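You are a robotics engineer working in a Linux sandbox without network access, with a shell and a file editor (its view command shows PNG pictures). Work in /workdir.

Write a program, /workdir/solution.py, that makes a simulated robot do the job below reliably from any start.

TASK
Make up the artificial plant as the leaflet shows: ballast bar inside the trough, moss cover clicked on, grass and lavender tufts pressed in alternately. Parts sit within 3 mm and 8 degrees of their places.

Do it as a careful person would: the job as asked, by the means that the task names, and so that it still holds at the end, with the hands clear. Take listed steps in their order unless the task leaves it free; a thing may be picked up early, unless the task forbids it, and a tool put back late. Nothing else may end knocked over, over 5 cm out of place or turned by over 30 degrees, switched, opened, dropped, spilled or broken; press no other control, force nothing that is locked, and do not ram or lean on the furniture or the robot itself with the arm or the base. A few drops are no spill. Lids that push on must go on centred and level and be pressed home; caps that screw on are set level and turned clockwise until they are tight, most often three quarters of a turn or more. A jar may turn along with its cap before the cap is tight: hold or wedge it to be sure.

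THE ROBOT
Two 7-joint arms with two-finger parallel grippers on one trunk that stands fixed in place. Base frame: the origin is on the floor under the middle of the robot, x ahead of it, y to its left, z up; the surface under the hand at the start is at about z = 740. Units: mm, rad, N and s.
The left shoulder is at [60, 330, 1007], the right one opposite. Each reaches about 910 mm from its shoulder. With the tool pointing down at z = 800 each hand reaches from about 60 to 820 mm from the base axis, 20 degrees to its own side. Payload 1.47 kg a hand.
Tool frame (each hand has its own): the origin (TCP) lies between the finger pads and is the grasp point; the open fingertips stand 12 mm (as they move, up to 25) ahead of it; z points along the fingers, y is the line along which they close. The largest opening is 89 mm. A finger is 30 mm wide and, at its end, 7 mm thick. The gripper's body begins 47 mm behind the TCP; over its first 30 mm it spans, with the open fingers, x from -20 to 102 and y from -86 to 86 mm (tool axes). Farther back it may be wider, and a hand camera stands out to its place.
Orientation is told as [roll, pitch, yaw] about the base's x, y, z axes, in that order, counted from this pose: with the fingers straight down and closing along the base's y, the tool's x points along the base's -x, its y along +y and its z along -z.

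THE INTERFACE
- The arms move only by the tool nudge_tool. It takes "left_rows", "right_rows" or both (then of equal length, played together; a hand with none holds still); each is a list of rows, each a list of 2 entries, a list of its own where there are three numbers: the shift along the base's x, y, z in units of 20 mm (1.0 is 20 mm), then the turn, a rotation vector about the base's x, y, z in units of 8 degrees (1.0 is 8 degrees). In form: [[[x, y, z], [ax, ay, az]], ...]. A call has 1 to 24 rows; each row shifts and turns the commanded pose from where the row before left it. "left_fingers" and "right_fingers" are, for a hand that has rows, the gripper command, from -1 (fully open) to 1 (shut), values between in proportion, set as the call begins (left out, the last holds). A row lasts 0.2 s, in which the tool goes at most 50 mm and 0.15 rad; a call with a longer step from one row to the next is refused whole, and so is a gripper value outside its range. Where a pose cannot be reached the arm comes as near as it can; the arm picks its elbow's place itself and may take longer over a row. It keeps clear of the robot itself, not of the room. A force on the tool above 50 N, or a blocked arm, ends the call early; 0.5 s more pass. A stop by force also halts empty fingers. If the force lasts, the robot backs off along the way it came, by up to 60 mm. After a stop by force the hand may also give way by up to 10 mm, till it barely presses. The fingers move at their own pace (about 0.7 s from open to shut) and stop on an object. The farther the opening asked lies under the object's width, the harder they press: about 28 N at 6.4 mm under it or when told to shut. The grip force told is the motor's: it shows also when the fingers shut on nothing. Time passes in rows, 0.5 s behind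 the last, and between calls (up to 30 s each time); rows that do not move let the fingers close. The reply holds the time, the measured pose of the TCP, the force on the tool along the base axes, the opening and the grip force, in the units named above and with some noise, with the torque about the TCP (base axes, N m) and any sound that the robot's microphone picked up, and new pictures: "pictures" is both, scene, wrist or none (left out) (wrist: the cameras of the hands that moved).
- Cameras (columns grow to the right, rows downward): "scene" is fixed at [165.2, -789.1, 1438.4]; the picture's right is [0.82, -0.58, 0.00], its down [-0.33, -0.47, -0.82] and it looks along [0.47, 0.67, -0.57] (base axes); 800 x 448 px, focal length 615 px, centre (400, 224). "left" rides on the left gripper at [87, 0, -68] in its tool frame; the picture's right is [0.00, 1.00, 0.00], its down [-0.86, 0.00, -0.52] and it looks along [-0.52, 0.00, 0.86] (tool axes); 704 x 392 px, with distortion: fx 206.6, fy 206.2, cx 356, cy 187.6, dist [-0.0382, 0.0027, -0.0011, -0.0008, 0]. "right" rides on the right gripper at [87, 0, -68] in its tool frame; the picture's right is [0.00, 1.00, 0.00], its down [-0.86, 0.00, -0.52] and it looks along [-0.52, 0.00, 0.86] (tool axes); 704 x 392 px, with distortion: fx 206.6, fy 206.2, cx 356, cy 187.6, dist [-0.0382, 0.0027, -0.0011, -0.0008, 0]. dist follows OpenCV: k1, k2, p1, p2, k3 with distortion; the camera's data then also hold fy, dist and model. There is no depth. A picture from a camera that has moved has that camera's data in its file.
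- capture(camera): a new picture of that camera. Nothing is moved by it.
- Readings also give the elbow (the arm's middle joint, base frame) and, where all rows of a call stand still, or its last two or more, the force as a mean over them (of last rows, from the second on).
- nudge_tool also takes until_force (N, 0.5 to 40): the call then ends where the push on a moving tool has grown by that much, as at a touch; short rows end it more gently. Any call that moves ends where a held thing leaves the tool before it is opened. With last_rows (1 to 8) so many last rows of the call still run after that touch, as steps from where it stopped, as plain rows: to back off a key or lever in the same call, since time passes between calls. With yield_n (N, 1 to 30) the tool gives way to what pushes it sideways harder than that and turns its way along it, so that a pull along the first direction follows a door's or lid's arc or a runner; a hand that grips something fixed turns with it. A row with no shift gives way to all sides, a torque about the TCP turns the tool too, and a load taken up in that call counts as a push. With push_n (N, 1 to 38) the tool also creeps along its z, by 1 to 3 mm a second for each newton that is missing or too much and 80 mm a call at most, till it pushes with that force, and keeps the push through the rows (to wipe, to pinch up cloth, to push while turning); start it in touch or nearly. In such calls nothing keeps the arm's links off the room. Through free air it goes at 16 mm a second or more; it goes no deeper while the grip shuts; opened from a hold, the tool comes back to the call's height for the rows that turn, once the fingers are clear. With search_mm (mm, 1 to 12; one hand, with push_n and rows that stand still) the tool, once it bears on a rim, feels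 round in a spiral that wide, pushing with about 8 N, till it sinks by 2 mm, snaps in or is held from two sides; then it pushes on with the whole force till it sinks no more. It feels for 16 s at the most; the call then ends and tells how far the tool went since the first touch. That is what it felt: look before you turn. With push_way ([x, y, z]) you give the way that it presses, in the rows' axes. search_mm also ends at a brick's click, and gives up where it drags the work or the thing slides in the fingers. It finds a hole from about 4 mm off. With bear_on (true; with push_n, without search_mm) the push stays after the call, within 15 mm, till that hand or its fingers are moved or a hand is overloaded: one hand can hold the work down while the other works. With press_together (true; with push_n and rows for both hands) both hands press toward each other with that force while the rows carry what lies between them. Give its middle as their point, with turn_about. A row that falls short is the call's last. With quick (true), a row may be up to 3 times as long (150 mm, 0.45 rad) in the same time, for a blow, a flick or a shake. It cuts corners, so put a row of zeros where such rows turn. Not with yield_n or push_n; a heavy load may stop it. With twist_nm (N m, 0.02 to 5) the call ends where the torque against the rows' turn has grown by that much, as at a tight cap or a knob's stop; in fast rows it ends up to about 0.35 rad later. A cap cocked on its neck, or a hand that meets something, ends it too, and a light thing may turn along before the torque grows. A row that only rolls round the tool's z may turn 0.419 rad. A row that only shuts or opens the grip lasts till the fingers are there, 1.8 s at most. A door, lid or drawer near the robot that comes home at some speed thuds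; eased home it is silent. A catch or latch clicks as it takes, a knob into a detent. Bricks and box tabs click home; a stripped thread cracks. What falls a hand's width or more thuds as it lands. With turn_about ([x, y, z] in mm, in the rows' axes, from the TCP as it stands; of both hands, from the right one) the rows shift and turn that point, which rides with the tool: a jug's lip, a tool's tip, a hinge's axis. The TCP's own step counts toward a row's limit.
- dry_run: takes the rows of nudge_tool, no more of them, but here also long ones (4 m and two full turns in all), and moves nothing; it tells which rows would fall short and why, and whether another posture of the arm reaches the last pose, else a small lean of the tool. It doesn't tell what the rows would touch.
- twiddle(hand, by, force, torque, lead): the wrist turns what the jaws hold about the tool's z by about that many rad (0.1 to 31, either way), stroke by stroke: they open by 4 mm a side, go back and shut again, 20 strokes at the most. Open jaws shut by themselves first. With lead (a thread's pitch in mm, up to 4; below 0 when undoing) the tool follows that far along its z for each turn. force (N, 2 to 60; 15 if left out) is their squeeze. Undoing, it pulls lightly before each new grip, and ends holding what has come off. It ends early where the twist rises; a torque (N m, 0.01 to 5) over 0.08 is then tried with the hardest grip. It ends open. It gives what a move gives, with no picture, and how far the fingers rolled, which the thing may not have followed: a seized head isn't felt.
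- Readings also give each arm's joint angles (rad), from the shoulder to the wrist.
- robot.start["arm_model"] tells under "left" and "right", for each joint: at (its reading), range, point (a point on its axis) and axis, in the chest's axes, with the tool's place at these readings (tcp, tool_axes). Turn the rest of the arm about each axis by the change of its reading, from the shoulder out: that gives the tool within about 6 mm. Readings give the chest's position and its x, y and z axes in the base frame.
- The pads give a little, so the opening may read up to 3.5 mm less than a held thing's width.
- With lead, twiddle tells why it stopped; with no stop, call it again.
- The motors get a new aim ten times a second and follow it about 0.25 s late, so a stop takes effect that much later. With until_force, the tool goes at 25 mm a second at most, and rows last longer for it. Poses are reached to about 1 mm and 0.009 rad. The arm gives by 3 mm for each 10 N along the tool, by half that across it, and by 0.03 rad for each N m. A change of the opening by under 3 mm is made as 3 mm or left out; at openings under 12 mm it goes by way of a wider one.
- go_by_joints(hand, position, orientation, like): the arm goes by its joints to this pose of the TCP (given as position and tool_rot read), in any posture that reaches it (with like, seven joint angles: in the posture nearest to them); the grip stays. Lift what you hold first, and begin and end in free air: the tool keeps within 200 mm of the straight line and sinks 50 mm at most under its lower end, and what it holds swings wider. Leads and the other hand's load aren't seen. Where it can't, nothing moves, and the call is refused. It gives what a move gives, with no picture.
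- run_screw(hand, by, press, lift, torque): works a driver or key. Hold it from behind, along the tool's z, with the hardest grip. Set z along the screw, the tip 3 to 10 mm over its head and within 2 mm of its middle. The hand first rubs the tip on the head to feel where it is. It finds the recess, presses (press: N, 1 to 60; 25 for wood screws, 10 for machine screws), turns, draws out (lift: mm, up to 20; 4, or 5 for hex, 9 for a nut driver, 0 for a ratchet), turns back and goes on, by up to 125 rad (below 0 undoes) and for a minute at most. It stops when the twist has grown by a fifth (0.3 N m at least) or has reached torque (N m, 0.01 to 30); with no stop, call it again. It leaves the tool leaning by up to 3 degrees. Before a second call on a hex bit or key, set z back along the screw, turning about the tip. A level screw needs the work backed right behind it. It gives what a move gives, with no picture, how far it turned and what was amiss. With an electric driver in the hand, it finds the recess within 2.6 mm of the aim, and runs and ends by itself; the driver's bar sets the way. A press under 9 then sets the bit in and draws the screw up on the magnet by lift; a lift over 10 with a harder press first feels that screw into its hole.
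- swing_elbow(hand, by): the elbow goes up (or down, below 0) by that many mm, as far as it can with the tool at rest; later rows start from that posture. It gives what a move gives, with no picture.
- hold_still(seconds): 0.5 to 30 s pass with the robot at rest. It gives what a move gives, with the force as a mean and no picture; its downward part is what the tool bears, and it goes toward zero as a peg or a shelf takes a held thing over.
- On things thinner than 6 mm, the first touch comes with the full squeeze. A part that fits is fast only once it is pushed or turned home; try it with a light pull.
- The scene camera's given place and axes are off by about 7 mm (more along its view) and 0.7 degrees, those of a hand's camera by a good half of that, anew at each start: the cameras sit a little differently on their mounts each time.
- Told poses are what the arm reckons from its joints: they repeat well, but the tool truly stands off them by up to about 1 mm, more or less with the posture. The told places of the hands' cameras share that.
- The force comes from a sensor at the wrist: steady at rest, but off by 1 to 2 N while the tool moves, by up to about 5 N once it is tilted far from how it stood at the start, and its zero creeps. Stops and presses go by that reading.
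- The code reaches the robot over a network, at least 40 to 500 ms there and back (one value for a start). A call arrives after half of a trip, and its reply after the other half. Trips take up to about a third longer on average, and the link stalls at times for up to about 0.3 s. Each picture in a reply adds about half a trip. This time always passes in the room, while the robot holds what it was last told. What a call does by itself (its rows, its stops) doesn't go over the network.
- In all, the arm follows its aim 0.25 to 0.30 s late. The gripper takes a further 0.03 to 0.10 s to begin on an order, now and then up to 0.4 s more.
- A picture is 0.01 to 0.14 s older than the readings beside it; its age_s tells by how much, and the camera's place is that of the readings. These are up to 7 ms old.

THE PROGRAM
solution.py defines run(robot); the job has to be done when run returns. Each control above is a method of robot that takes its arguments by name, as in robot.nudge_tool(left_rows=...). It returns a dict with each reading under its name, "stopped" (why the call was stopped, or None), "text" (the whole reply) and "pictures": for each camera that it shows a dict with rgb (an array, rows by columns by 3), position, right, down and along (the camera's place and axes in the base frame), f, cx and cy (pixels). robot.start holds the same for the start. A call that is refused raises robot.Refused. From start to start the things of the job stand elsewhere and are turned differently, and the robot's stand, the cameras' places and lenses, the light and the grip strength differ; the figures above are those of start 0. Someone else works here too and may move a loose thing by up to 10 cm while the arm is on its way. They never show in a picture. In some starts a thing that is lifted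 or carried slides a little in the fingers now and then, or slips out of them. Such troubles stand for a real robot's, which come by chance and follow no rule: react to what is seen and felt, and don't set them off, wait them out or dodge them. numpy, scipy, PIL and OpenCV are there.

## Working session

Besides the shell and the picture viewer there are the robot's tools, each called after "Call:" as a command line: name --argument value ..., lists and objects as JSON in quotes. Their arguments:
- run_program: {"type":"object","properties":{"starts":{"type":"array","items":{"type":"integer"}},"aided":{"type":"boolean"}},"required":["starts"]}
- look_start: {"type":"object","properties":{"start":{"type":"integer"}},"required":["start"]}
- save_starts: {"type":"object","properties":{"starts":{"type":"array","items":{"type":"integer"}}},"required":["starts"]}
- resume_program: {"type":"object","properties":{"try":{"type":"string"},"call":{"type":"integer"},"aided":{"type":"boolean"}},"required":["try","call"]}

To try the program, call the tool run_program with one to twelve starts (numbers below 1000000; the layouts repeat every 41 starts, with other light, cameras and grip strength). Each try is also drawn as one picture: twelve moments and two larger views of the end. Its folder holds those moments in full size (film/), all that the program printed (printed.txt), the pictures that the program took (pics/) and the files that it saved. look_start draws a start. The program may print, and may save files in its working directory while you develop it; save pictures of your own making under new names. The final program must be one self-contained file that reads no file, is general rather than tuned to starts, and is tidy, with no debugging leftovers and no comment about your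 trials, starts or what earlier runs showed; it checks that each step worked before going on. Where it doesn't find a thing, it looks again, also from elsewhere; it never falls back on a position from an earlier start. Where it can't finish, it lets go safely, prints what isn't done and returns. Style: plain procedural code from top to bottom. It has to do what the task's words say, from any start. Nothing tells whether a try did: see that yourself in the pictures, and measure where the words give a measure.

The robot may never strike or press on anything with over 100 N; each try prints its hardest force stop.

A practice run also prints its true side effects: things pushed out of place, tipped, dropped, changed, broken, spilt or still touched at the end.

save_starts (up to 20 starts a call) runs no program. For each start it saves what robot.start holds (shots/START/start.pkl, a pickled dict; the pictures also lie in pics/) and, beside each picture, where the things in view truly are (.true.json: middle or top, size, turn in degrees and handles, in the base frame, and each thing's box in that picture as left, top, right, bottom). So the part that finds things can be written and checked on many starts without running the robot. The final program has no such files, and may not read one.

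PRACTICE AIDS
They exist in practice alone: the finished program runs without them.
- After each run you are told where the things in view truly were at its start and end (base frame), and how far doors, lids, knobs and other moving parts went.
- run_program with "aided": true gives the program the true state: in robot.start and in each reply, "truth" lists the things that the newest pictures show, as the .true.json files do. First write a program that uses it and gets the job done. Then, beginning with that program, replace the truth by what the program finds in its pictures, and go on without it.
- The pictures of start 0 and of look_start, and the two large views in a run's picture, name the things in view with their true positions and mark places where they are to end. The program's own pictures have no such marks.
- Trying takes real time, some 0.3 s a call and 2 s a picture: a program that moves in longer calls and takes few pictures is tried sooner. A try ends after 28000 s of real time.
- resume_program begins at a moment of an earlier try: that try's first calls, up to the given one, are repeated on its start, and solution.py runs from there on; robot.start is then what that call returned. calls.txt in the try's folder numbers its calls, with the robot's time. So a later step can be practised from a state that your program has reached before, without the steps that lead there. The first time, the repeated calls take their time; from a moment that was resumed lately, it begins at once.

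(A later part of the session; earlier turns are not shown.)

```bash
cd /workdir && cat src/e_tufts.py src/f_room.py src/g_survey.py
```

```text
# ---------------------------------------------------------------- finding the tufts

KINDS = ("grass", "lavender")
PROFILE = ([0, 3, 11.9, 12, 34.5, 62, 70, 80, 90], [1.5, 3.5, 3.5, 7, 7, 16, 16, 13, 4])
LYING_SLOPE, SEATED = 10.6 * DEG, 12.5
COLLAR = [(3, 0), (8, 0)] + [(s, t) for s in (15, 20, 25, 30) for t in (-4, 0, 4)]
STEMS = [(s, t * (s - 18) / 4.5) for s in (37, 43, 49, 55) for t in (-1, 0, 1)]
HEAD = [(s, t) for s in (67, 73, 79) for t in (-9, -3, 3, 9)]
BESIDE = [(s, side * t) for side in (-1, 1) for s, t in ((-6, 2), (2, 8), (7, 8), (15, 11), (20, 11), (25, 11), (30, 11),
                                                       (40, 17), (52, 24), (66, 26), (80, 26), (97, 7))]


def tuft_at(kind, tip, direction):
    return {"kind": kind, "origin": np.array(tip, float),
            "axes": np.roll(frame(direction, np.cross(UP, direction) + (1e-6, 0, 0)), 1, axis=1)}


def along(tuft, distance):
    return tuft["origin"] + np.multiply.outer(distance, tuft["axes"][:, 0])


def slope(tuft):
    return np.arcsin(tuft["axes"][2, 0])


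def planted(numbers=None, planter=None):
    """The tufts that stand in the planter's sockets."""
    numbers = state["planted"] if numbers is None else numbers
    return [tuft_at(KINDS[number % 2], on(planter or state["things"]["planter"], SOCKETS[number] - SEATED * UP), UP)
            for number in numbers]


def tuft_scores(views, tips, directions):
    """For each guess at a tuft's place, how well the views bear it out as grass and as lavender."""
    s, t = np.array(COLLAR + STEMS + HEAD + BESIDE).T
    collar, stems, head, beside = np.split(np.arange(len(s)), np.cumsum([len(COLLAR), len(STEMS), len(HEAD)]))
    total, weight = np.zeros((2, len(tips))), np.full(len(tips), 0.25)
    for view in views:
        sight = tips + 45 * directions - camera(view)[0]
        across = np.cross(directions, unit(sight))
        broadside = np.linalg.norm(across, axis=1)
        rows, columns, seen = pixels(view, tips[:, None] + s[:, None] * directions[:, None]
                                     + t[:, None] * (across / broadside[:, None])[:, None])
        seen &= likeness(view, "slate")[rows, columns] < 0.5
        green, blade, bloom = (likeness(view, name)[rows, columns] * seen for name in ("green", "blade", "bloom"))
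        plant = np.maximum(green, bloom)
        smooth = np.minimum(green, -blade)
        stalk = smooth[:, collar].mean(axis=1) * broadside + plant[:, collar].mean(axis=1) * (1 - broadside)
        spill = (plant[:, beside] + seen[:, beside]).mean(axis=1) * broadside
        grass = (green + blade)[:, np.r_[stems, head]].mean(axis=1)
        lavender = plant[:, stems].mean(axis=1) + np.maximum(bloom, 0.3 * green - 0.7 * seen)[:, head].mean(axis=1)
        match = (0.35 + 0.65 * broadside) * (stalk + np.array([grass, lavender])) - 0.7 * spill
        nearness = (300 / np.linalg.norm(sight, axis=1)).clip(0, 2) ** 2
        total += nearness * match / 3
        weight += nearness * (0.2 + 0.8 * seen.mean(axis=1))
    return total / weight


def resting_odds(tips, directions):
    """A malus for hanging in the air or being sunk in the table. A fallen tuft may also stand on its head."""
    s, radius = np.array([2.0, 13, 66]), np.array([2.0, 7, 16])
    points = tips[:, None] + s[:, None] * directions[:, None]
    heights = points[..., 2] - TABLE - radius * np.sqrt(1 - directions[:, 2:] ** 2)
    rise = np.where(directions[:, 2] < -0.97, tips[:, 2] - 90 - TABLE, np.maximum(heights[:, :2].min(axis=1), heights[:, 2]))
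    propped = np.zeros(len(tips), bool)
    for box in state["things"].values():
        propped |= (np.abs(within(box, points)[..., :2]) < np.array(SIZE[box["kind"]][:2]) / 2 + 20).all(axis=2).any(axis=1)
    askew = np.minimum(np.abs(directions[:, 2] - 0.1) - 0.45, 0.97 - np.abs(directions[:, 2])).clip(0, 0.2)
    return 0.03 * np.minimum(heights.min(axis=1) + 1, 0) - np.minimum(0.02 * np.abs(rise), np.where(propped, 0.04, 1)) - askew


def best_tuft(views, heads):
    """The best match for a tuft whose head is at one of these places, and its score."""
    dice = state["dice"]
    heads = heads[dice.integers(len(heads), size=3200)]
    slopes = dice.choice(np.array([10.6, 10.6, 10.6, 10.6, -10, 28, 89, -89]) * DEG, len(heads))
    headings = dice.uniform(0, 2 * np.pi, len(heads))
    directions = np.column_stack([np.cos(slopes) * np.cos(headings), np.cos(slopes) * np.sin(headings), np.sin(slopes)])
    middles = heads - 23 * directions
    for spread in (8, 6, 4.5, 3, 2, 1.5, 1, 0.7, 0.5):
        tips = middles - 45 * directions
        scores = tuft_scores(views, tips, directions) + resting_odds(tips, directions)
        order = np.argsort(-scores.max(axis=0))[:int(8 + 6 * spread)]
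        best, kind = order[0], scores[:, order[0]].argmax()
        found = dict(tuft_at(KINDS[kind], tips[best], directions[best]), score=scores[kind, best])
        parents = np.tile(order, 16)
        jitter = dice.normal(0, spread, (2, len(parents), 3)) * (np.arange(len(parents)) >= len(order))[:, None]
        middles = middles[parents] + jitter[0] * (0.7, 0.7, 0.4)
        directions = unit(directions[parents] + jitter[1] * (0.025, 0.025, 0.015))
    return found


def find_tufts(views, middle=WORK_MIDDLE, half=WORK_HALF, most=7):
    """All the tufts that the views show in a patch of the table, the clearest first."""
    views = without(views, planted())
    places = np.vstack([ground(middle, half, z, 6).reshape(-1, 3) for z in (757, 770, 813)])
    foliage = np.maximum(evidence(views, "blade", places), evidence(views, "bloom", places))
    places, tufts = places[foliage > 0], []
    for _ in range(most + 3):
        places = places[np.maximum(evidence(views, "blade", places), evidence(views, "bloom", places)) > 0]
        if len(places) < 3 or len(tufts) == most:
            break
        tuft = best_tuft(views, places)
        if tuft["score"] < 0.1:
            break
        tufts.append(tuft)
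        views = without(views, [tuft], 0)
    return tufts


def collar_outline(tuft, eye):
    """Points on the outline of a tuft's peg and collar as seen from the eye, and the way outward from each."""
    sight = within(tuft, eye) - (15, 0, 0)
    across, axis = unit(np.cross((1, 0, 0), sight)), np.array([1.0, 0, 0])
    beyond = unit(np.cross(sight, across))
    beyond *= -np.sign(beyond[0])
    s = np.r_[np.arange(4, 8.5, 1.0), np.arange(14, 31, 1.0)]
    points = [s[:, None] * axis + side * np.interp(s, *PROFILE)[:, None] * across for side in (-1, 1)]
    outward = [np.tile(side * across, (len(s), 1)) for side in (-1, 1)]
    fan = np.array([np.cos(a) * beyond + np.sin(a) * across for a in np.linspace(-1, 1, 7)])
    return np.vstack(points + [3.3 * axis + 3.3 * fan]), np.vstack(outward + [fan])


def search(score, leeway):
    """The shift and turn, within about the leeway, that scores best; score rates many of them at once."""
    tries = state["dice"].normal(0, 1, (800, 6)) * leeway
    for spread in (0.5, 0.3, 0.2, 0.1, 0.05, 0):
        best = tries[np.argsort(0.004 * np.sum((tries / (leeway + 1e-9)) ** 2, axis=1) - score(tries))[:25]]
        tries = np.vstack([best, np.repeat(best, 12, axis=0) + state["dice"].normal(0, spread, (300, 6)) * leeway])
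    return best[0]


def settle_tuft(tuft, views, leeway, pivot, whole):
    """Moves a tuft to where the views show its peg and collar, and if whole, its leaves as well.

    It turns about the point that lies the length of pivot from its tip.
    """
    outlines = [(view, *collar_outline(tuft, camera(view)[0])) for view in views]
    hinge = np.array([pivot, 0.0, 0.0])

    def moved(local, changes):
        return on(tuft, local + changes[:, None, :3] + np.cross(changes[:, None, 3:], local - hinge))

    def score(changes):
        total = np.zeros(len(changes))
        for view, local, outward in outlines:
            image = cv2.GaussianBlur(likeness(view, "green"), (0, 0), 1.2)
            for side in (-1, 1):
                rows, columns, seen = pixels(view, moved(local + 2 * side * outward, changes))
                total -= side * (image[rows, columns] * seen).mean(axis=1) / (2 * len(views))
        if whole:
            ends = moved(np.array([(0.0, 0, 0), (1, 0, 0)]), changes)
            total += 1.5 * tuft_scores(views, ends[:, 0], unit(ends[:, 1] - ends[:, 0]))[KINDS.index(tuft["kind"])]
        return total

    change = search(score, np.array(leeway, float))
    return dict(shifted(tuft, change + np.r_[hinge - turn(change[3:]) @ hinge, 0, 0, 0]), score=score(change[None])[0])


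def silhouette(views, tuft):
    """A function that rates guesses near a tuft's place by how much of the plant's colour they cover in the views."""
    sights, middle = [], along(tuft, 30.0)
    for view in views:
        eye = camera(view)[0]
        plane = middle + ground((0, 0), (75, 75), 0, 2.5).reshape(-1, 3) @ frame(middle - eye, (1, 2, 3)).T
        rows, columns, seen = pixels(view, plane)
        sights.append((eye, unit(plane[seen] - eye).T, likeness(view, tuft["kind"])[rows, columns][seen]))

    def score(tips, directions):
        total = np.zeros(len(tips))
        for eye, rays, colour in sights:
            start = tips - eye
            start_ray, axis_ray, start_axis = start @ rays, directions @ rays, np.sum(start * directions, axis=1)[:, None]
            s = ((start_ray * axis_ray - start_axis) / (1.001 - axis_ray ** 2)).clip(3, 63)
            squared = np.sum(start ** 2, axis=1)[:, None] + s * (2 * start_axis + s) - (start_ray + s * axis_ray) ** 2
            total += (0.5 + (1.1 * np.interp(s, *PROFILE) - np.sqrt(np.abs(squared))) / 4).clip(0, 1) @ colour
        return total / (280 * len(views))

    return score


def trace_peg(view, tuft):
    """Pixels on the middle line of a tuft's peg and collar, and the pixel of its tip (or None)."""
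    green, axis = likeness(view, "green"), tuft["axes"][:, 0]
    across = unit(np.cross(axis, along(tuft, 15.0) - camera(view)[0]))
    steps, middle = np.arange(-52, 53) / 4, []
    for s in np.arange(3.0, 28, 2):
        points = along(tuft, s) + np.outer(steps, across)
        runs = ndimage.label(sample(green, project(view, points)) > 0)[0]
        run = runs == runs[len(runs) // 2 - 8:len(runs) // 2 + 9].max()
        if runs[run][0] and not (run[0] or run[-1]) and 4 < np.ptp(steps[run]) < 17:
            middle.append(project(view, points[run].mean(axis=0)))
    spots = project(view, along(tuft, 9 - np.arange(100) / 4))
    inside = sample(green, spots) > 0
    return np.reshape(middle, (-1, 2)), spots[inside.argmin()] if inside[0] and not inside.all() else None


def peg_misfit(view, tuft, trace, extra=0):
    """By how many pixels a trace lies off the tuft's middle line, and its end off the tuft's rounded tip."""
    middle, tip = trace
    ball, collar = project(view, along(tuft, np.array([3.5, 30])), extra)
    ahead = unit(ball - collar)
    radius = 3.2 * view["lens"][0] / np.linalg.norm(along(tuft, 3.5) - camera(view)[0])
    return np.r_[(middle - ball) @ (-ahead[1], ahead[0]), [] if tip is None else [2 * ((tip - ball) @ ahead - radius)]]


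def fit_peg(tuft, own, views):
    """Moves a held tuft to where its own hand's camera and the other hand's show its peg and collar.

    The other camera may be off a little. The result carries the number of views that "agree" with it.
    """
    scale, change = np.array([4, 3, 3, 0, 0.1, 0.1, 2, 2, 0, 0, 0, 0]), np.zeros(12)

    def misfits(values):
        moved = shifted(tuft, (values * scale)[:6])
        return [peg_misfit(view, moved, trace, 0 if view is own else (values * scale)[6:])
                for view, trace in zip([own] + views, traces)]

    for _ in range(3):
        traces = [trace_peg(view, shifted(tuft, (change * scale)[:6])) for view in [own] + views]
        change = least_squares(lambda values: np.concatenate(misfits(values) + [0.3 * values]), change,
                               loss="soft_l1", f_scale=0.4).x
    agree = sum(len(misfit) > 7 and np.median(np.abs(misfit)) < 1.5 for misfit in misfits(change)[1:])
    note("peg fit", [np.round(m, 1)[[0, len(m) // 2, -2, -1]] for m in misfits(change) if len(m) > 2], (change * scale)[6:8])  # DEBUG
    return dict(shifted(tuft, (change * scale)[:6]), agree=agree)

# ---------------------------------------------------------------- keeping clear of things

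CAMERA = np.array([87.0, 0.0, -68.0])
PALM = np.vstack([lattice(spans, 18) for spans in (
    [(-22, 22), (-52, 52), (-64, -47)], [(-38, 38), (-52, 52), (-190, -82)],
    [(72, 104), (-16, 16), (-98, -62)], [(-62, -38), (-20, 20), (-120, -80)])]
    + [lattice([(-45, 45), (-45, 45), (-300, -210)], 40)])
LOW = 772.0
MEETING = np.array([(475.0, y, 790.0) for y in (0, 120, 240)])


def fingertips(opening):
    """How far the fingertips stand ahead of the tool's origin."""
    return np.interp(opening, (0, 14, 33, 45, 60, OPEN), (24.5, 25.3, 24.5, 23.4, 20.8, 12.4))


def hand_shape(opening):
    """Points all over the gripper, in its own axes."""
    tip, pad = fingertips(opening), opening / 2
    finger = np.vstack([lattice([(-15, 15), (pad, pad + 7), (tip - 7, tip)], 8),
                        lattice([(-15, 15), (pad, pad + 14), (tip - 40, tip - 9)], 11),
                        lattice([(-15, 15), (pad + 14, pad + 28), (tip - 54, tip - 44)], 16),
                        lattice([(-15, 15), (pad + 28, 60 + 0.3 * opening), (-50, -33)], 18)])
    return np.vstack([finger, finger * (1, -1, 1), PALM])


def distance(thing, points):
    """How far each point is from a thing; below zero inside it."""
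    local = within(thing, points)
    if thing["kind"] in KINDS:
        s = local[..., 0].clip(0, 90)
        beyond = np.stack([np.abs(local[..., 0] - 45) - 45,
                           np.linalg.norm(local[..., 1:], axis=-1) - np.interp(s, *PROFILE)], axis=-1)
    else:
        half = np.array(SIZE[thing["kind"]]) / 2
        beyond = np.abs(local + half[2] * UP) - half
    return np.linalg.norm(np.maximum(beyond, 0), axis=-1) + np.minimum(beyond.max(axis=-1), 0)


def others(*but):
    """Everything on the table but these."""
    things = [*state["things"].values(), *state["tufts"], *planted()]
    return [thing for thing in things if not any(thing is spared for spared in but)]


def clearance(points, things):
    """The least room between the points and the things; the leaflet is given a wider berth."""
    return min([distance(thing, points).min() - 8 * (thing["kind"] == "leaflet") for thing in things], default=100.0)


def room(position, axes, opening, things):
    return clearance(position + hand_shape(opening) @ axes.T, things)


def relative(thing, position, axes):
    return dict(thing, origin=(thing["origin"] - position) @ axes, axes=axes.T @ thing["axes"])


def absolute(thing, position, axes):
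    return dict(thing, origin=position + axes @ thing["origin"], axes=axes @ thing["axes"])


def hand_pose(held, place):
    """The pose of the hand that brings what it holds to a place."""
    axes = place["axes"] @ held["axes"].T
    return place["origin"] - axes @ held["origin"], axes


def bulk(hand):
    """Points all over the gripper and what it holds, in its own axes."""
    held = state["held"][hand]
    return np.vstack([hand_shape(gap(hand))] + ([body(held)] if held else []))


def top(thing):
    return body(thing)[:, 2].max()


def skyline():
    """The height of the highest thing on the table, the leaflet aside."""
    return max([top(thing) for thing in others() if thing["kind"] != "leaflet"] + [TOP["planter"]])


def flight_height(hand, axes, floor=None):
    """The height from which on the hand, turned like this, passes over the skyline or a lower floor."""
    return (floor or skyline()) + 14 - (bulk(hand) @ axes[2]).min()


def way_over(hand, position, axes, floor, step, farthest=np.inf):
    """Poses that lead up to clear the floor and across, to the pose or over it."""
    start = state["aim"][hand]
    first, last = ((overhead(hand, place, spin, flight_height(hand, spin, floor)), spin) for place, spin in (start, (position, axes)))
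    second, third = ((np.minimum(place, (farthest, np.inf, np.inf)), spin) for place, spin in (first, last))
    across = [(at_height(place, max(place[2], flight_height(hand, spin, floor))), spin)
              for place, spin in route(hand, second, third, step)]
    return line(start, first, step), line(first, second, step) + across + line(third, last, step)


def travel(hand, position, axes):
    """Goes up, across over everything and round the leaflet, and ends at the pose or over it.

    What the hand holds is carried slowly and no higher than need be, so that a fall does little harm.
    """
    points, sky = bulk(hand), skyline()
    step = 20 if state["held"][hand] else 38
    floors = [LOW, TOP["planter"]] if state["held"][hand] and not state["setback"] else []
    for floor, farthest in [(floor, np.inf) for floor in floors + [sky]] + [(sky, 520)]:
        upward, across = way_over(hand, position, axes, floor, step, farthest)
        taller = [thing for thing in others() if top(thing) > floor + 4]
        if min(clearance(place + points @ spin.T, taller) for place, spin in across) > (24 if floor < sky else 6):
            break
    if not play(hand, upward + across):
        raise Setback(f"the {hand} hand was stopped on its way")
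    if not arrived(hand) and not by_joints(hand, *across[-1]):
        raise Setback(f"the {hand} hand does not get to where it should be")


def park(hand):
    spot = np.array([400.0, 480 * SIDE[hand], 1000.0])
    if np.linalg.norm(pose(hand)[0] - spot) > 10:
        travel(hand, spot, hand_down(0.0))


def outward(hand, point):
    return bearing(point - shoulder(hand))


def look_from(hand, position, axes, past_load=True):
    """A view from this pose, or from as near to it as is safe."""
    position = overhead(hand, position, axes, flight_height(hand, axes))
    leaflet = [state["things"][name] for name in state["things"] if name == "leaflet"]
    while clearance(position + bulk(hand) @ axes.T, leaflet) < 10:
        position = position + (-6, 0, 6)
    travel(hand, position, axes)
    return look(hand, past_load)

# ---------------------------------------------------------------- looking the table over

def table_views(attempt):
    """Views of the whole table from both hands; each attempt takes them from somewhere else."""
    side, views = (260, 150, 380)[attempt % 3], []
    for hand in HANDS:
        for x, pitch in ((400, 12), (590, 25)):
            travel(hand, np.array([x, side * SIDE[hand], 1030.0]), hand_down(0.0, pitch * DEG))
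            views.append(snapshot(hand))
        park(hand)
    return views


def survey():
    """Finds everything that is on the table, afresh. The bar may be out of sight in the trough."""
    for _ in range(3):
        views = table_views(state["surveys"])
        state["surveys"] += 1
        things = {"leaflet": find_leaflet(views)}
        views = without(views, [things["leaflet"]] if things["leaflet"] else [])
        raised = []
        for kind in state["parts"] + ["rack"]:
            things[kind] = find_box(kind, without(views, raised)) or (state["things"].get(kind) if raised else None)
            if kind in ("bar", "cover") and things[kind] and askew(things[kind]):
                raised.append(things[kind])
        missing = [kind for kind in state["parts"] if not things[kind] and kind != "bar"]
        if missing:
            continue
        if "planter" in things:
            things["planter"] = fit_rings(things["planter"], views, (10, 10, 0, 0, 0, 0.05))
        state["things"] = {kind: thing for kind, thing in things.items() if thing}
        state["tufts"] = find_tufts(views, most=7 - len(state["planted"]))
        state["views"] = views
        note("survey", *[show(t) for t in others()])  # DEBUG
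        return
    raise Setback(f"the {missing[0]} is nowhere to be seen")


def look_over(hand, box, aside=0):
    """A view from above with a box's whole length in it."""
    heading = outward(hand, box["origin"])
    heading += wrap(bearing(box["axes"][:, 0]) - heading, np.pi)
    axes = hand_down(heading, 15 * DEG)
    eye = box["origin"] + SIZE[box["kind"]][0] * (0.15 * level(heading) + 0.8 * UP)
    eye += aside * axes[:, 1] * np.sign(axes[:, 1] @ (shoulder(hand) - eye))
    return look_from(hand, eye - axes @ CAMERA, axes)


def measure(hand, kind):
    """Finds a box exactly; one that lies askew takes a second view."""
    box = state["things"][kind]
    for _ in range(3):
        views = [look_over(hand, box, aside) for aside in ((110, 0) if askew(box) else (0,))]
        found = find_box(kind, views, box["origin"], (300, 300))
        if found is None:
            break
        if kind in ("cover", "planter"):
            found = fit_rings(found, views, (4, 4, 0, 0, 0, 0.03))
        state["things"][kind] = found
        note("measure", hand, show(found), found["fit"], apart(found, box), found.get("rings"), found.get("error"))  # DEBUG
        if apart(found, box) < 20 and askew(found) <= askew(box):
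            return found
        box = found
    raise Setback(f"the {kind} is not where it was")


def calibrate(hand, kind):
    """Finds how a hand's camera sits on its mount, from three views of the rings on the cover."""
    park("left")
    box = measure("right", kind)
    if hand == "left":
        park("right")
    middle = min(on(box, SOCKETS[2:5]), key=lambda socket: np.linalg.norm(socket - shoulder(hand)))
    heading = outward(hand, middle)
    for pitch in (0, 15, 28, 40):
        turns = [hand_down(heading, pitch * DEG) @ turn([0, 0, angle * DEG]) for angle in (85, 0, -85)]
        poses = [(middle - axes @ (40, 0, 105 + pitch), axes) for axes in turns]
        if all(stretch(hand, *place) < 636 for place in poses):
            break
    views = [look_from(hand, *place) for place in poses]
    for _ in range(2):
        box = fit_rings(box, views, (10, 10, 0, 0, 0, 0.05), with_mount=True)
        state["mount"][hand] = state["mount"][hand] + box["mount"]
    note("calibrate", hand, state["mount"][hand], len(box["rings"]), box["error"], show(box))  # DEBUG
    if len(box["rings"]) < 10 or box["error"] > 0.5:
        state["mount"][hand] = np.zeros(6)
        raise Setback(f"the {hand} camera's views of the {kind} do not agree")
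    state["things"][kind] = box


def check_unmoved(views):
    """Makes sure that the boxes in these views still are where they were."""
    for kind, box in state["things"].items():
        if kind != "leaflet":
            length, width, _ = SIZE[kind]
            for end in (-1, 1):
                points = on(box, lattice([(0, length / 2 - 12), (12 - width / 2, width / 2 - 12), (0, 0)], 10) * (end, 1, 1))
                bare = evidence(views, "table", points)
                if np.count_nonzero(bare) > 30 and np.mean(bare[bare != 0] > 0) > 0.4:
                    raise Setback(f"the {kind} has been moved")
```

```bash
cd /workdir && cat src/h_grip.py src/i_parts.py src/k_run.py
```

```text
# ---------------------------------------------------------------- taking up and putting down

def grasp(hand, thing, position, axes, opening, widths):
    """Comes in along the fingers, shuts them on a thing and makes sure that they hold it."""
    travel(hand, position - 75 * axes[:, 2], axes)
    near = position - 30 * axes[:, 2]
    if state["aim"][hand][0][2] > position[2] + 90 or abs(gap(hand) - opening) > 3:
        set_fingers(hand, opening)
    poses = line(state["aim"][hand], (position - 55 * axes[:, 2], axes), 25) + [(near, axes)]
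    if not (play(hand, poses, until_force=8) and move(hand, position, step=4, until_force=7)):
        note("touch", pose(hand)[0] - position)  # DEBUG
        if np.linalg.norm(pose(hand)[0] - position) > 3:
            raise Setback(f"something is in the way of the fingers at the {thing['kind']}")
        nudge(hand, UP)
    width = set_fingers(hand, 0)
    note("grasp", hand, thing["kind"], width, pose(hand)[0] - position)  # DEBUG
    if not widths[0] < width < widths[1]:
        set_fingers(hand, opening)
        raise Setback(f"the fingers did not shut on the {thing['kind']}")
    state["held"][hand] = dict(relative(thing, *pose(hand)), width=width)
    state["things"].pop(thing["kind"], None)
    state["tufts"] = [tuft for tuft in state["tufts"] if tuft is not thing]


def release(hand, opening):
    """Lets go, draws back along the fingers and opens them wide once they are over everything."""
    state["held"][hand] = None
    set_fingers(hand, opening)
    position, axes = state["aim"][hand]
    back = position - 35 * axes[:, 2]
    play(hand, line((position, axes), (back, axes), 12)
         + line((back, axes), (overhead(hand, back, axes, flight_height(hand, axes)), axes), 30))
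    play(hand, [], opening=OPEN, rest=2)


def lower(hand, position, axes, force, beyond):
    """Brings the hand down to a pose, and a little beyond till it feels a touch. Gives how high over it that was."""
    travel(hand, position, axes)
    if state["aim"][hand][0][2] < position[2] + 14 or move(hand, position + 12 * UP, step=5, until_force=force + 3):
        move(hand, position - beyond * UP, step=2, until_force=force)
    check_hold(hand)
    return pose(hand)[0][2] - position[2]


def free_places(hand, held):
    """Places on the table for what a hand holds, those with the most room first."""
    kind, things, places = held["kind"], others(), []
    spots = ground((520, 0), (180, 480), TABLE, 20).reshape(-1, 3)
    spots = spots[evidence(state["views"], "table", spots) > -0.9] if kind in KINDS else spots
    start = absolute(held, *pose(hand))
    for heading in np.arange(0, 360, 30) * DEG:
        axes = frame(UP, level(heading))
        if kind in KINDS:
            spine = spots[:, None] + np.outer((-45, -20, 0, 25, 45), level(heading)) + 15 * UP
            ends, users, wanted = spine[:, [1]], ["left"], 85
        else:
            spine = spots[:, None] + np.outer(np.linspace(-0.5, 0.5, 9) * SIZE[kind][0], level(heading)) + 15 * UP
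            ends, users, wanted = spine[:, [1, 7]] if kind in ("trough", "planter") else spine[:, [4]], ["right"], 150
        space = np.min([distance(thing, spine).min(axis=1) - 60 * (thing["origin"][2] > 780 and thing["kind"] in KINDS)
                        for thing in things] + [spine[..., 0].min(axis=1) - 250], axis=0)
        far = np.linalg.norm((ends - shoulder(users[0]))[..., :2], axis=-1)
        cost = (np.maximum(wanted - space, 0) + 3 * np.maximum(55 - space, 0) + 3 * np.maximum(far.max(axis=1) - 620, 0)
                + 3 * np.maximum(330 - far.min(axis=1), 0) + 0.03 * np.linalg.norm(spots - start["origin"], axis=1)
                + 3 * abs(wrap(heading - bearing(start["axes"][:, 0]))))
        if kind in ("trough", "planter"):
            cost += np.maximum(200 - np.linalg.norm((spine[:, :, None] - MEETING)[..., :2], axis=-1).min(axis=(1, 2)), 0)
        if kind in KINDS:
            cost += 60 * (np.cos(heading - np.arctan2(*(spots - shoulder("left"))[:, 1::-1].T)) > 0.3)
        places += [(cost[k], spots[k], axes) for k in np.flatnonzero(space > 45)]
    return sorted(places, key=lambda place: place[0])


def resting_poses(held, spot, axes):
    """The ways in which the held thing can be set down at a place, the gentlest first."""
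    if held["kind"] not in KINDS:
        return [dict(held, origin=at_height(spot, TOP[held["kind"]]), axes=axes)]
    places = []
    for angle, flip in itertools.product((10.6, 25, -10, 40, -25, 55, -40, -55, 70), (0, np.pi)):
        place = dict(held, axes=axes @ turn([0, -angle * DEG, 0]) @ turn([flip, 0, 0]))
        lowest = np.min(np.array(PROFILE[0]) * np.sin(angle * DEG) - np.array(PROFILE[1]) * np.cos(angle * DEG))
        places.append(dict(place, origin=at_height(spot - 45 * axes[:, 0], TABLE - lowest)))
    return places


def put_down_plan(hand, held, tried):
    """A place for what the hand holds that is away from those tried, with the hand's pose there."""
    for _, spot, axes in free_places(hand, held):
        if all(np.linalg.norm(spot - other) > 100 for other in tried):
            for place in resting_poses(held, spot, axes):
                position, spin = hand_pose(held, place)
                if (spin[2, 2] < -0.75 and stretch(hand, position + 60 * UP, spin) < 625
                        and (position + hand_shape(gap(hand)) @ spin.T)[:, 2].min() > TABLE
                        and room(position, spin, min(gap(hand) + 18, OPEN), others()) > 8 and reachable(hand, position, spin)):
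                    return spot, axes, place
    raise Setback(f"there is no room to put the {held['kind']} down")


def put_down(hand):
    """Sets what the hand holds down where there is room, and where the hand that needs it next can reach."""
    held, tried = state["held"][hand], []
    if held["kind"] in KINDS:
        held = between_fingers(held)
    for _ in range(3):
        spot, axes, place = put_down_plan(hand, held, tried)
        position, spin = hand_pose(held, place)
        under = (position + hand_shape(gap(hand)) @ spin.T)[:, 2].min() - TABLE
        height = lower(hand, position, spin, 3, max(under - 4, 5))
        note("put down", hand, show(place), height)  # DEBUG
        if height < 25:
            break
        tried.append(spot)
    if held["kind"] in KINDS:
        state["tufts"].append(tuft_at(held["kind"], at_height(place["origin"], TABLE + 5), axes @ turn([0, -LYING_SLOPE, 0])[:, 0]))
    else:
        state["things"][held["kind"]] = place
    release(hand, min(gap(hand) + 18, OPEN))


# How far under a box's top the fingertips take hold of it.
BITE = {"trough": 25, "planter": 32, "bar": 20, "cover": 9}


def box_grips(hand, box, bite, offsets, pitches):
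    """Poses and openings with which a hand can take a box across its width, the best first."""
    width, things, grips = SIZE[box["kind"]][1], others(box), []
    for offset in offsets:
        for pitch in pitches:
            for heading in (0, np.pi):
                axes = box["axes"] @ hand_down(heading, pitch * DEG)
                tips = on(box, (offset, 0, 15 * abs(np.sin(pitch * DEG)) - bite))
                position = tips - fingertips(width) * axes[:, 2]
                for opening in (width + 20, width + 10):
                    space = room(position, axes, opening, things)
                    cost = abs(offset) + abs(pitch) + 3 * max(6 - space, 0) + (width + 20 - opening) / 2
                    if space > -1 and reachable(hand, position, axes, 637):
                        cost += abs(wrap(bearing(axes[:, 0]) - outward(hand, position)))
                        grips.append((cost, position, axes, opening))
    return sorted(grips, key=lambda grip: grip[0])


def take_box(hand, box, grip):
    width = SIZE[box["kind"]][1]
    grasp(hand, box, *grip[1:], (width - 4.5, width + 3))
    state["held"][hand]["origin"][1] = 0
    state["held"][hand]["axes"] = frame(state["held"][hand]["axes"][:, 2], state["held"][hand]["axes"][:, 0] * (1, 0, 1))


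def shift_box(kind):
    """Sets a box down where there is room round it and the right hand reaches it well."""
    offsets = {"bar": (0, -25, 25, -50, 50), "planter": (0, -20, 20, -40, 40)}.get(kind, (0, -40, 40, -80, 80))
    pitches = (0,) if kind == "cover" else (0, 15, -15, 28, -28)
    options = {hand: box_grips(hand, state["things"][kind], BITE[kind], offsets, pitches) for hand in HANDS}
    hand = min(HANDS, key=lambda hand: options[hand][0][0] + 10 * (hand == "left") if options[hand] else np.inf)
    park(OTHER[hand])
    box = measure(hand, kind)
    grips = box_grips(hand, box, BITE[kind], offsets, pitches)
    if not grips:
        raise Setback(f"neither hand can get hold of the {kind}")
    take_box(hand, box, grips[0])
    put_down(hand)

# ---------------------------------------------------------------- the bar and the cover

BAR_BITE, RIM_DEPTH, BAR_SEAT, LIP = 5.5, 8.0, 772.0, 7.5


def fitting_plan(part, trough, bite, height):
    """A grip on a part with which the right hand can set it over the trough, its top at this height."""
    for grip in box_grips("right", part, bite, (0, -12, 12, -24, 24), (0,)):
        held = relative(part, *grip[1:3])
        for flip in (0, np.pi):
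            place = {"origin": at_height(trough["origin"], height), "axes": trough["axes"] @ turn(flip * UP)}
            position, axes = hand_pose(held, place)
            if (reachable("right", position + 30 * UP, axes, 622) and abs(wrap(bearing(axes[:, 0]) - outward("right", position))) < 2.5
                    and room(position, axes, grip[3], others(part, trough)) > 3):
                return grip, place
    return None


def lay_flat():
    """Sets the bar or the cover down on the bare table if it has come to lie on something else."""
    for kind in ("cover", "bar"):
        if kind in state["things"] and askew(state["things"][kind]):
            shift_box(kind)


def ready_to_fit(kind, bite, height):
    """Measures the trough and a part, moving either nearer if need be. Gives the part, a grip and its place."""
    for _ in range(3):
        lay_flat()
        things = state["things"]
        if not fitting_plan(things[kind], things["trough"], bite, height):
            shift_box("trough" if box_grips("right", things[kind], bite, (0, -12, 12, -24, 24), (0,)) else kind)
            continue
        park("left")
        trough, part = measure("right", "trough"), measure("right", kind)
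        plan = not askew(part) and fitting_plan(part, trough, bite, height)
        if plan:
            return part, *plan
    raise Setback(f"the right hand cannot bring the {kind} to the trough")


def check_load_and_trough(place):
    """From beside the trough: sees how the part lies in the fingers, and that the trough has stayed."""
    trough = state["things"]["trough"]
    position, axes = hand_pose(state["held"]["right"], place)
    aside = trough["axes"][:, 1] * np.sign(trough["axes"][:, 1] @ (shoulder("right") - position))
    view = look_from("right", at_height(position + 125 * aside, 880), axes, past_load=False)
    check_hold("right")
    part = absolute(state["held"]["right"], *pose("right"))
    if part["kind"] == "cover":
        seen = fit_rings(part, [view], (5, 0.3, 3, 0, 0.1, 0.003))
        clear = len(seen["rings"]) > 2 and seen["error"] < 0.6
    else:
        seen = fit_box(part, [view], "bar", (5, 0.3, 3, 0, 0.1, 0.003))
        clear = seen["fit"] > 0.5
    shift, lean = within(part, seen["origin"]), np.linalg.norm(swing(part["axes"][:, 2], seen["axes"][:, 2]))
    note("in hand", shift, lean / DEG, seen.get("fit"), seen.get("rings"), seen.get("error"))  # DEBUG
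    if not clear or lean > 1.5 * DEG or np.linalg.norm(shift) > 3:
        raise Setback(f"the {part['kind']} has shifted in the fingers")
    blot(view, body(seen), 4)
    found = fit_box(trough, [view], "trough", (3, 3, 0, 0, 0, 0.02), (2, 1, 0.7))
    note("trough aside", within(trough, found["origin"]), apart(found, trough), found["fit"])  # DEBUG
    if found["fit"] < 0.4 or apart(found, trough) > 5:
        raise Setback("the trough has been moved")


def feel_in(position, axes, offsets, depth):
    """Lowers what the right hand holds into a hole of this depth, whose mouth it should reach at the pose.

    Where it may have landed on the hole's bevel, a light and yielding push lets it slide in. Where it stays
    on the rim, it is lifted and tried at the next of the offsets. Gives how far off the hole was, or None.
    """
    travel("right", position, axes)
    state["hanging"] = force_at_rest("right")
    state["heard"], touches, height = [], [], position[2] + 7
    for offset in offsets:
        over = at_height(position + offset, height), axes
        if not move("right", *over, step=5, rest=1, until_force=7):
            break
        state["aim"]["right"] = pose("right")
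        if play("right", [over] + line(over, (position + offset - (depth + 5) * UP, axes), 1.5), until_force=4):
            break
        touches.append(pose("right")[0][2])
        rim = max(touches + [position[2]])
        note("feel", offset @ axes, (pose("right")[0] - position) @ axes)  # DEBUG
        if touches[-1] > rim - 0.55 * depth and (len(touches) == 1 or touches[-1] < max(touches) - 1.2):
            play("right", [], rest=7, push_n=9, yield_n=1, push_way=[0, 0, -1])
            state["aim"]["right"] = pose("right")
            note("  pushed", (pose("right")[0] - position) @ axes)  # DEBUG
        if pose("right")[0][2] < rim - 0.55 * depth:
            return at_height(pose("right")[0] - position, 0)
        height = rim + 6
        move("right", at_height(pose("right")[0], height), step=4)
    return None


def press_home(forces):
    """Presses down harder and harder till the snap is heard. If none is, a light pull shows whether the part is fast."""
    for force in forces:
        if not snapped():
            play("right", [], rest=8, push_n=force, push_way=[0, 0, -1])
            note("press", force, state["heard"], pose("right")[0], state["reading"]["right_ft_force"])  # DEBUG
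    state["aim"]["right"] = pose("right")
    if not snapped():
        nudge("right", 5 * UP, step=1.5)
        pull = state["hanging"] - force_at_rest("right")
        note("pull", pull, pose("right")[0])  # DEBUG
        if pull[2] < 1:
            raise Setback(f"the {state['held']['right']['kind']} does not snap in")
        nudge("right", -4 * UP, step=1.5)


def snapped():
    return any("snap" in line for line in state["heard"])


def lower_bar():
    """The fingers do not fit deep into the trough, so they hold the bar by its top edges and let it go just over its seat."""
    bar, grip, place = ready_to_fit("bar", BAR_BITE, TOP["trough"] - RIM_DEPTH + BAR_BITE)
    take_box("right", bar, grip)
    check_load_and_trough(place)
    height = lower("right", *hand_pose(state["held"]["right"], place), 3, 5)
    note("bar lowered", height, state["reading"]["right_ft_force"])  # DEBUG
    if not -3 < height < 4.5:
        raise Setback("the fingers do not come to rest on the trough's rim")
    release("right", 35)


def put_bar_in():
    bar = state["things"].get("bar")
    if bar and distance(state["things"]["trough"], on(bar, (0, 0, -10))) > -4:
        lower_bar()
    trough = measure("right", "trough")
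    seat = dict(trough, kind="bar", origin=at_height(trough["origin"], BAR_SEAT))
    seen = fit_box(seat, [look("right")], "bar", (5, 3, 0, 0, 0, 0.03))
    note("bar seated", within(seat, seen["origin"]), turn_of(seat["axes"].T @ seen["axes"]) / DEG, seen["fit"])  # DEBUG
    if seen["fit"] < 0.85 or apart(seen, seat) > 3.5:
        raise Setback("the bar does not lie in its seat")
    state["parts"].remove("bar")
    state["things"].pop("bar", None)


def click_cover_on():
    cover, grip, place = ready_to_fit("cover", BITE["cover"], TOP["planter"] + LIP)
    take_box("right", cover, grip)
    check_load_and_trough(place)
    offsets = np.array([(0, 0, 0), (0, 1.5, 0), (0, -1.5, 0), (2, 0, 0), (-2, 0, 0)] + list(itertools.product((-2, 2), (-1.5, 1.5), (0,))))
    if feel_in(*hand_pose(state["held"]["right"], place), offsets @ place["axes"].T, LIP) is None:
        raise Setback("the cover does not find its seat")
    press_home((27, 36))
    trough = state["things"].pop("trough")
    state["things"]["planter"] = dict(trough, kind="planter", origin=at_height(trough["origin"], TOP["planter"]))
    state["parts"] = ["planter"]
    release("right", 76)

# ---------------------------------------------------------------- the job

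def begin(robot):
    start = robot.start
    state.update(robot=robot, reading=start, heard=[], chest=np.array(start["chest position"], float),
                 table={}, things={}, tufts=[], planted=[], parts=["bar", "cover", "trough"], surveys=0,
                 setback=None, misses=[np.zeros(3)], dice=np.random.default_rng(0))
    state["arms"] = {hand: {key: np.array(value, float) for key, value in start["arm_model"][hand].items()}
                     for hand in HANDS}
    state["aim"] = {hand: pose(hand) for hand in HANDS}
    state["mount"] = {hand: np.zeros(6) for hand in HANDS}
    state["held"] = {hand: None for hand in HANDS}


def free_hands():
    """Puts down what the hands hold, and takes them up and out of the way."""
    for hand in ("right", "left"):
        state["aim"][hand] = pose(hand)
        if not holds(hand):
            release(hand, min(gap(hand) + 16, OPEN))
            park(hand)
    for hand in HANDS:
        if state["held"][hand]:
            put_down(hand)
            park(hand)


def persist(step, *arguments):
    """Does a step; after a setback frees the hands, looks the table over and tries again. Tells whether it worked."""
    for attempt in range(7):
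        try:
            if state["setback"]:
                free_hands()
                survey()
                state["setback"] = None
            note("STEP", step.__name__, arguments, attempt)  # DEBUG
            step(*arguments)
            return True
        except (Setback, state["robot"].Refused) as setback:
            print(f"Setback: {setback}.")
            note("Setback:", setback)  # DEBUG
            state["setback"] = setback
    return False


def empty_sockets():
    return [number for number in (0, 2, 4, 6, 1, 3, 5) if number not in state["planted"]]


def assemble():
    """Goes through the leaflet's steps. Gives what is left undone."""
    if not (persist(survey) and persist(calibrate, "right", "cover") and persist(put_bar_in)):
        return "the bar, the cover and the tufts"
    if not persist(click_cover_on):
        return "the cover and the tufts"
    persist(clear_round_planter)
    if not (persist(calibrate, "left", "planter") and persist(survey)):
        return "the tufts"
    for _ in range(2):
        for number in empty_sockets():
            persist(plant, number)
        persist(check_planted)
        if not empty_sockets():
            break
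    return ", ".join(f"the {KINDS[number % 2]} tuft of socket {number + 1}" for number in empty_sockets())


def run(robot):
    begin(robot)
    for hand in HANDS:
        by_joints(hand, np.array([400, 260 * SIDE[hand], 1030.0]), hand_down(0.0, 12 * DEG))
    undone = assemble()
    state["setback"] = None
    persist(free_hands)
    print(f"Not done: {undone}." if undone else "The plant is made up.")
```

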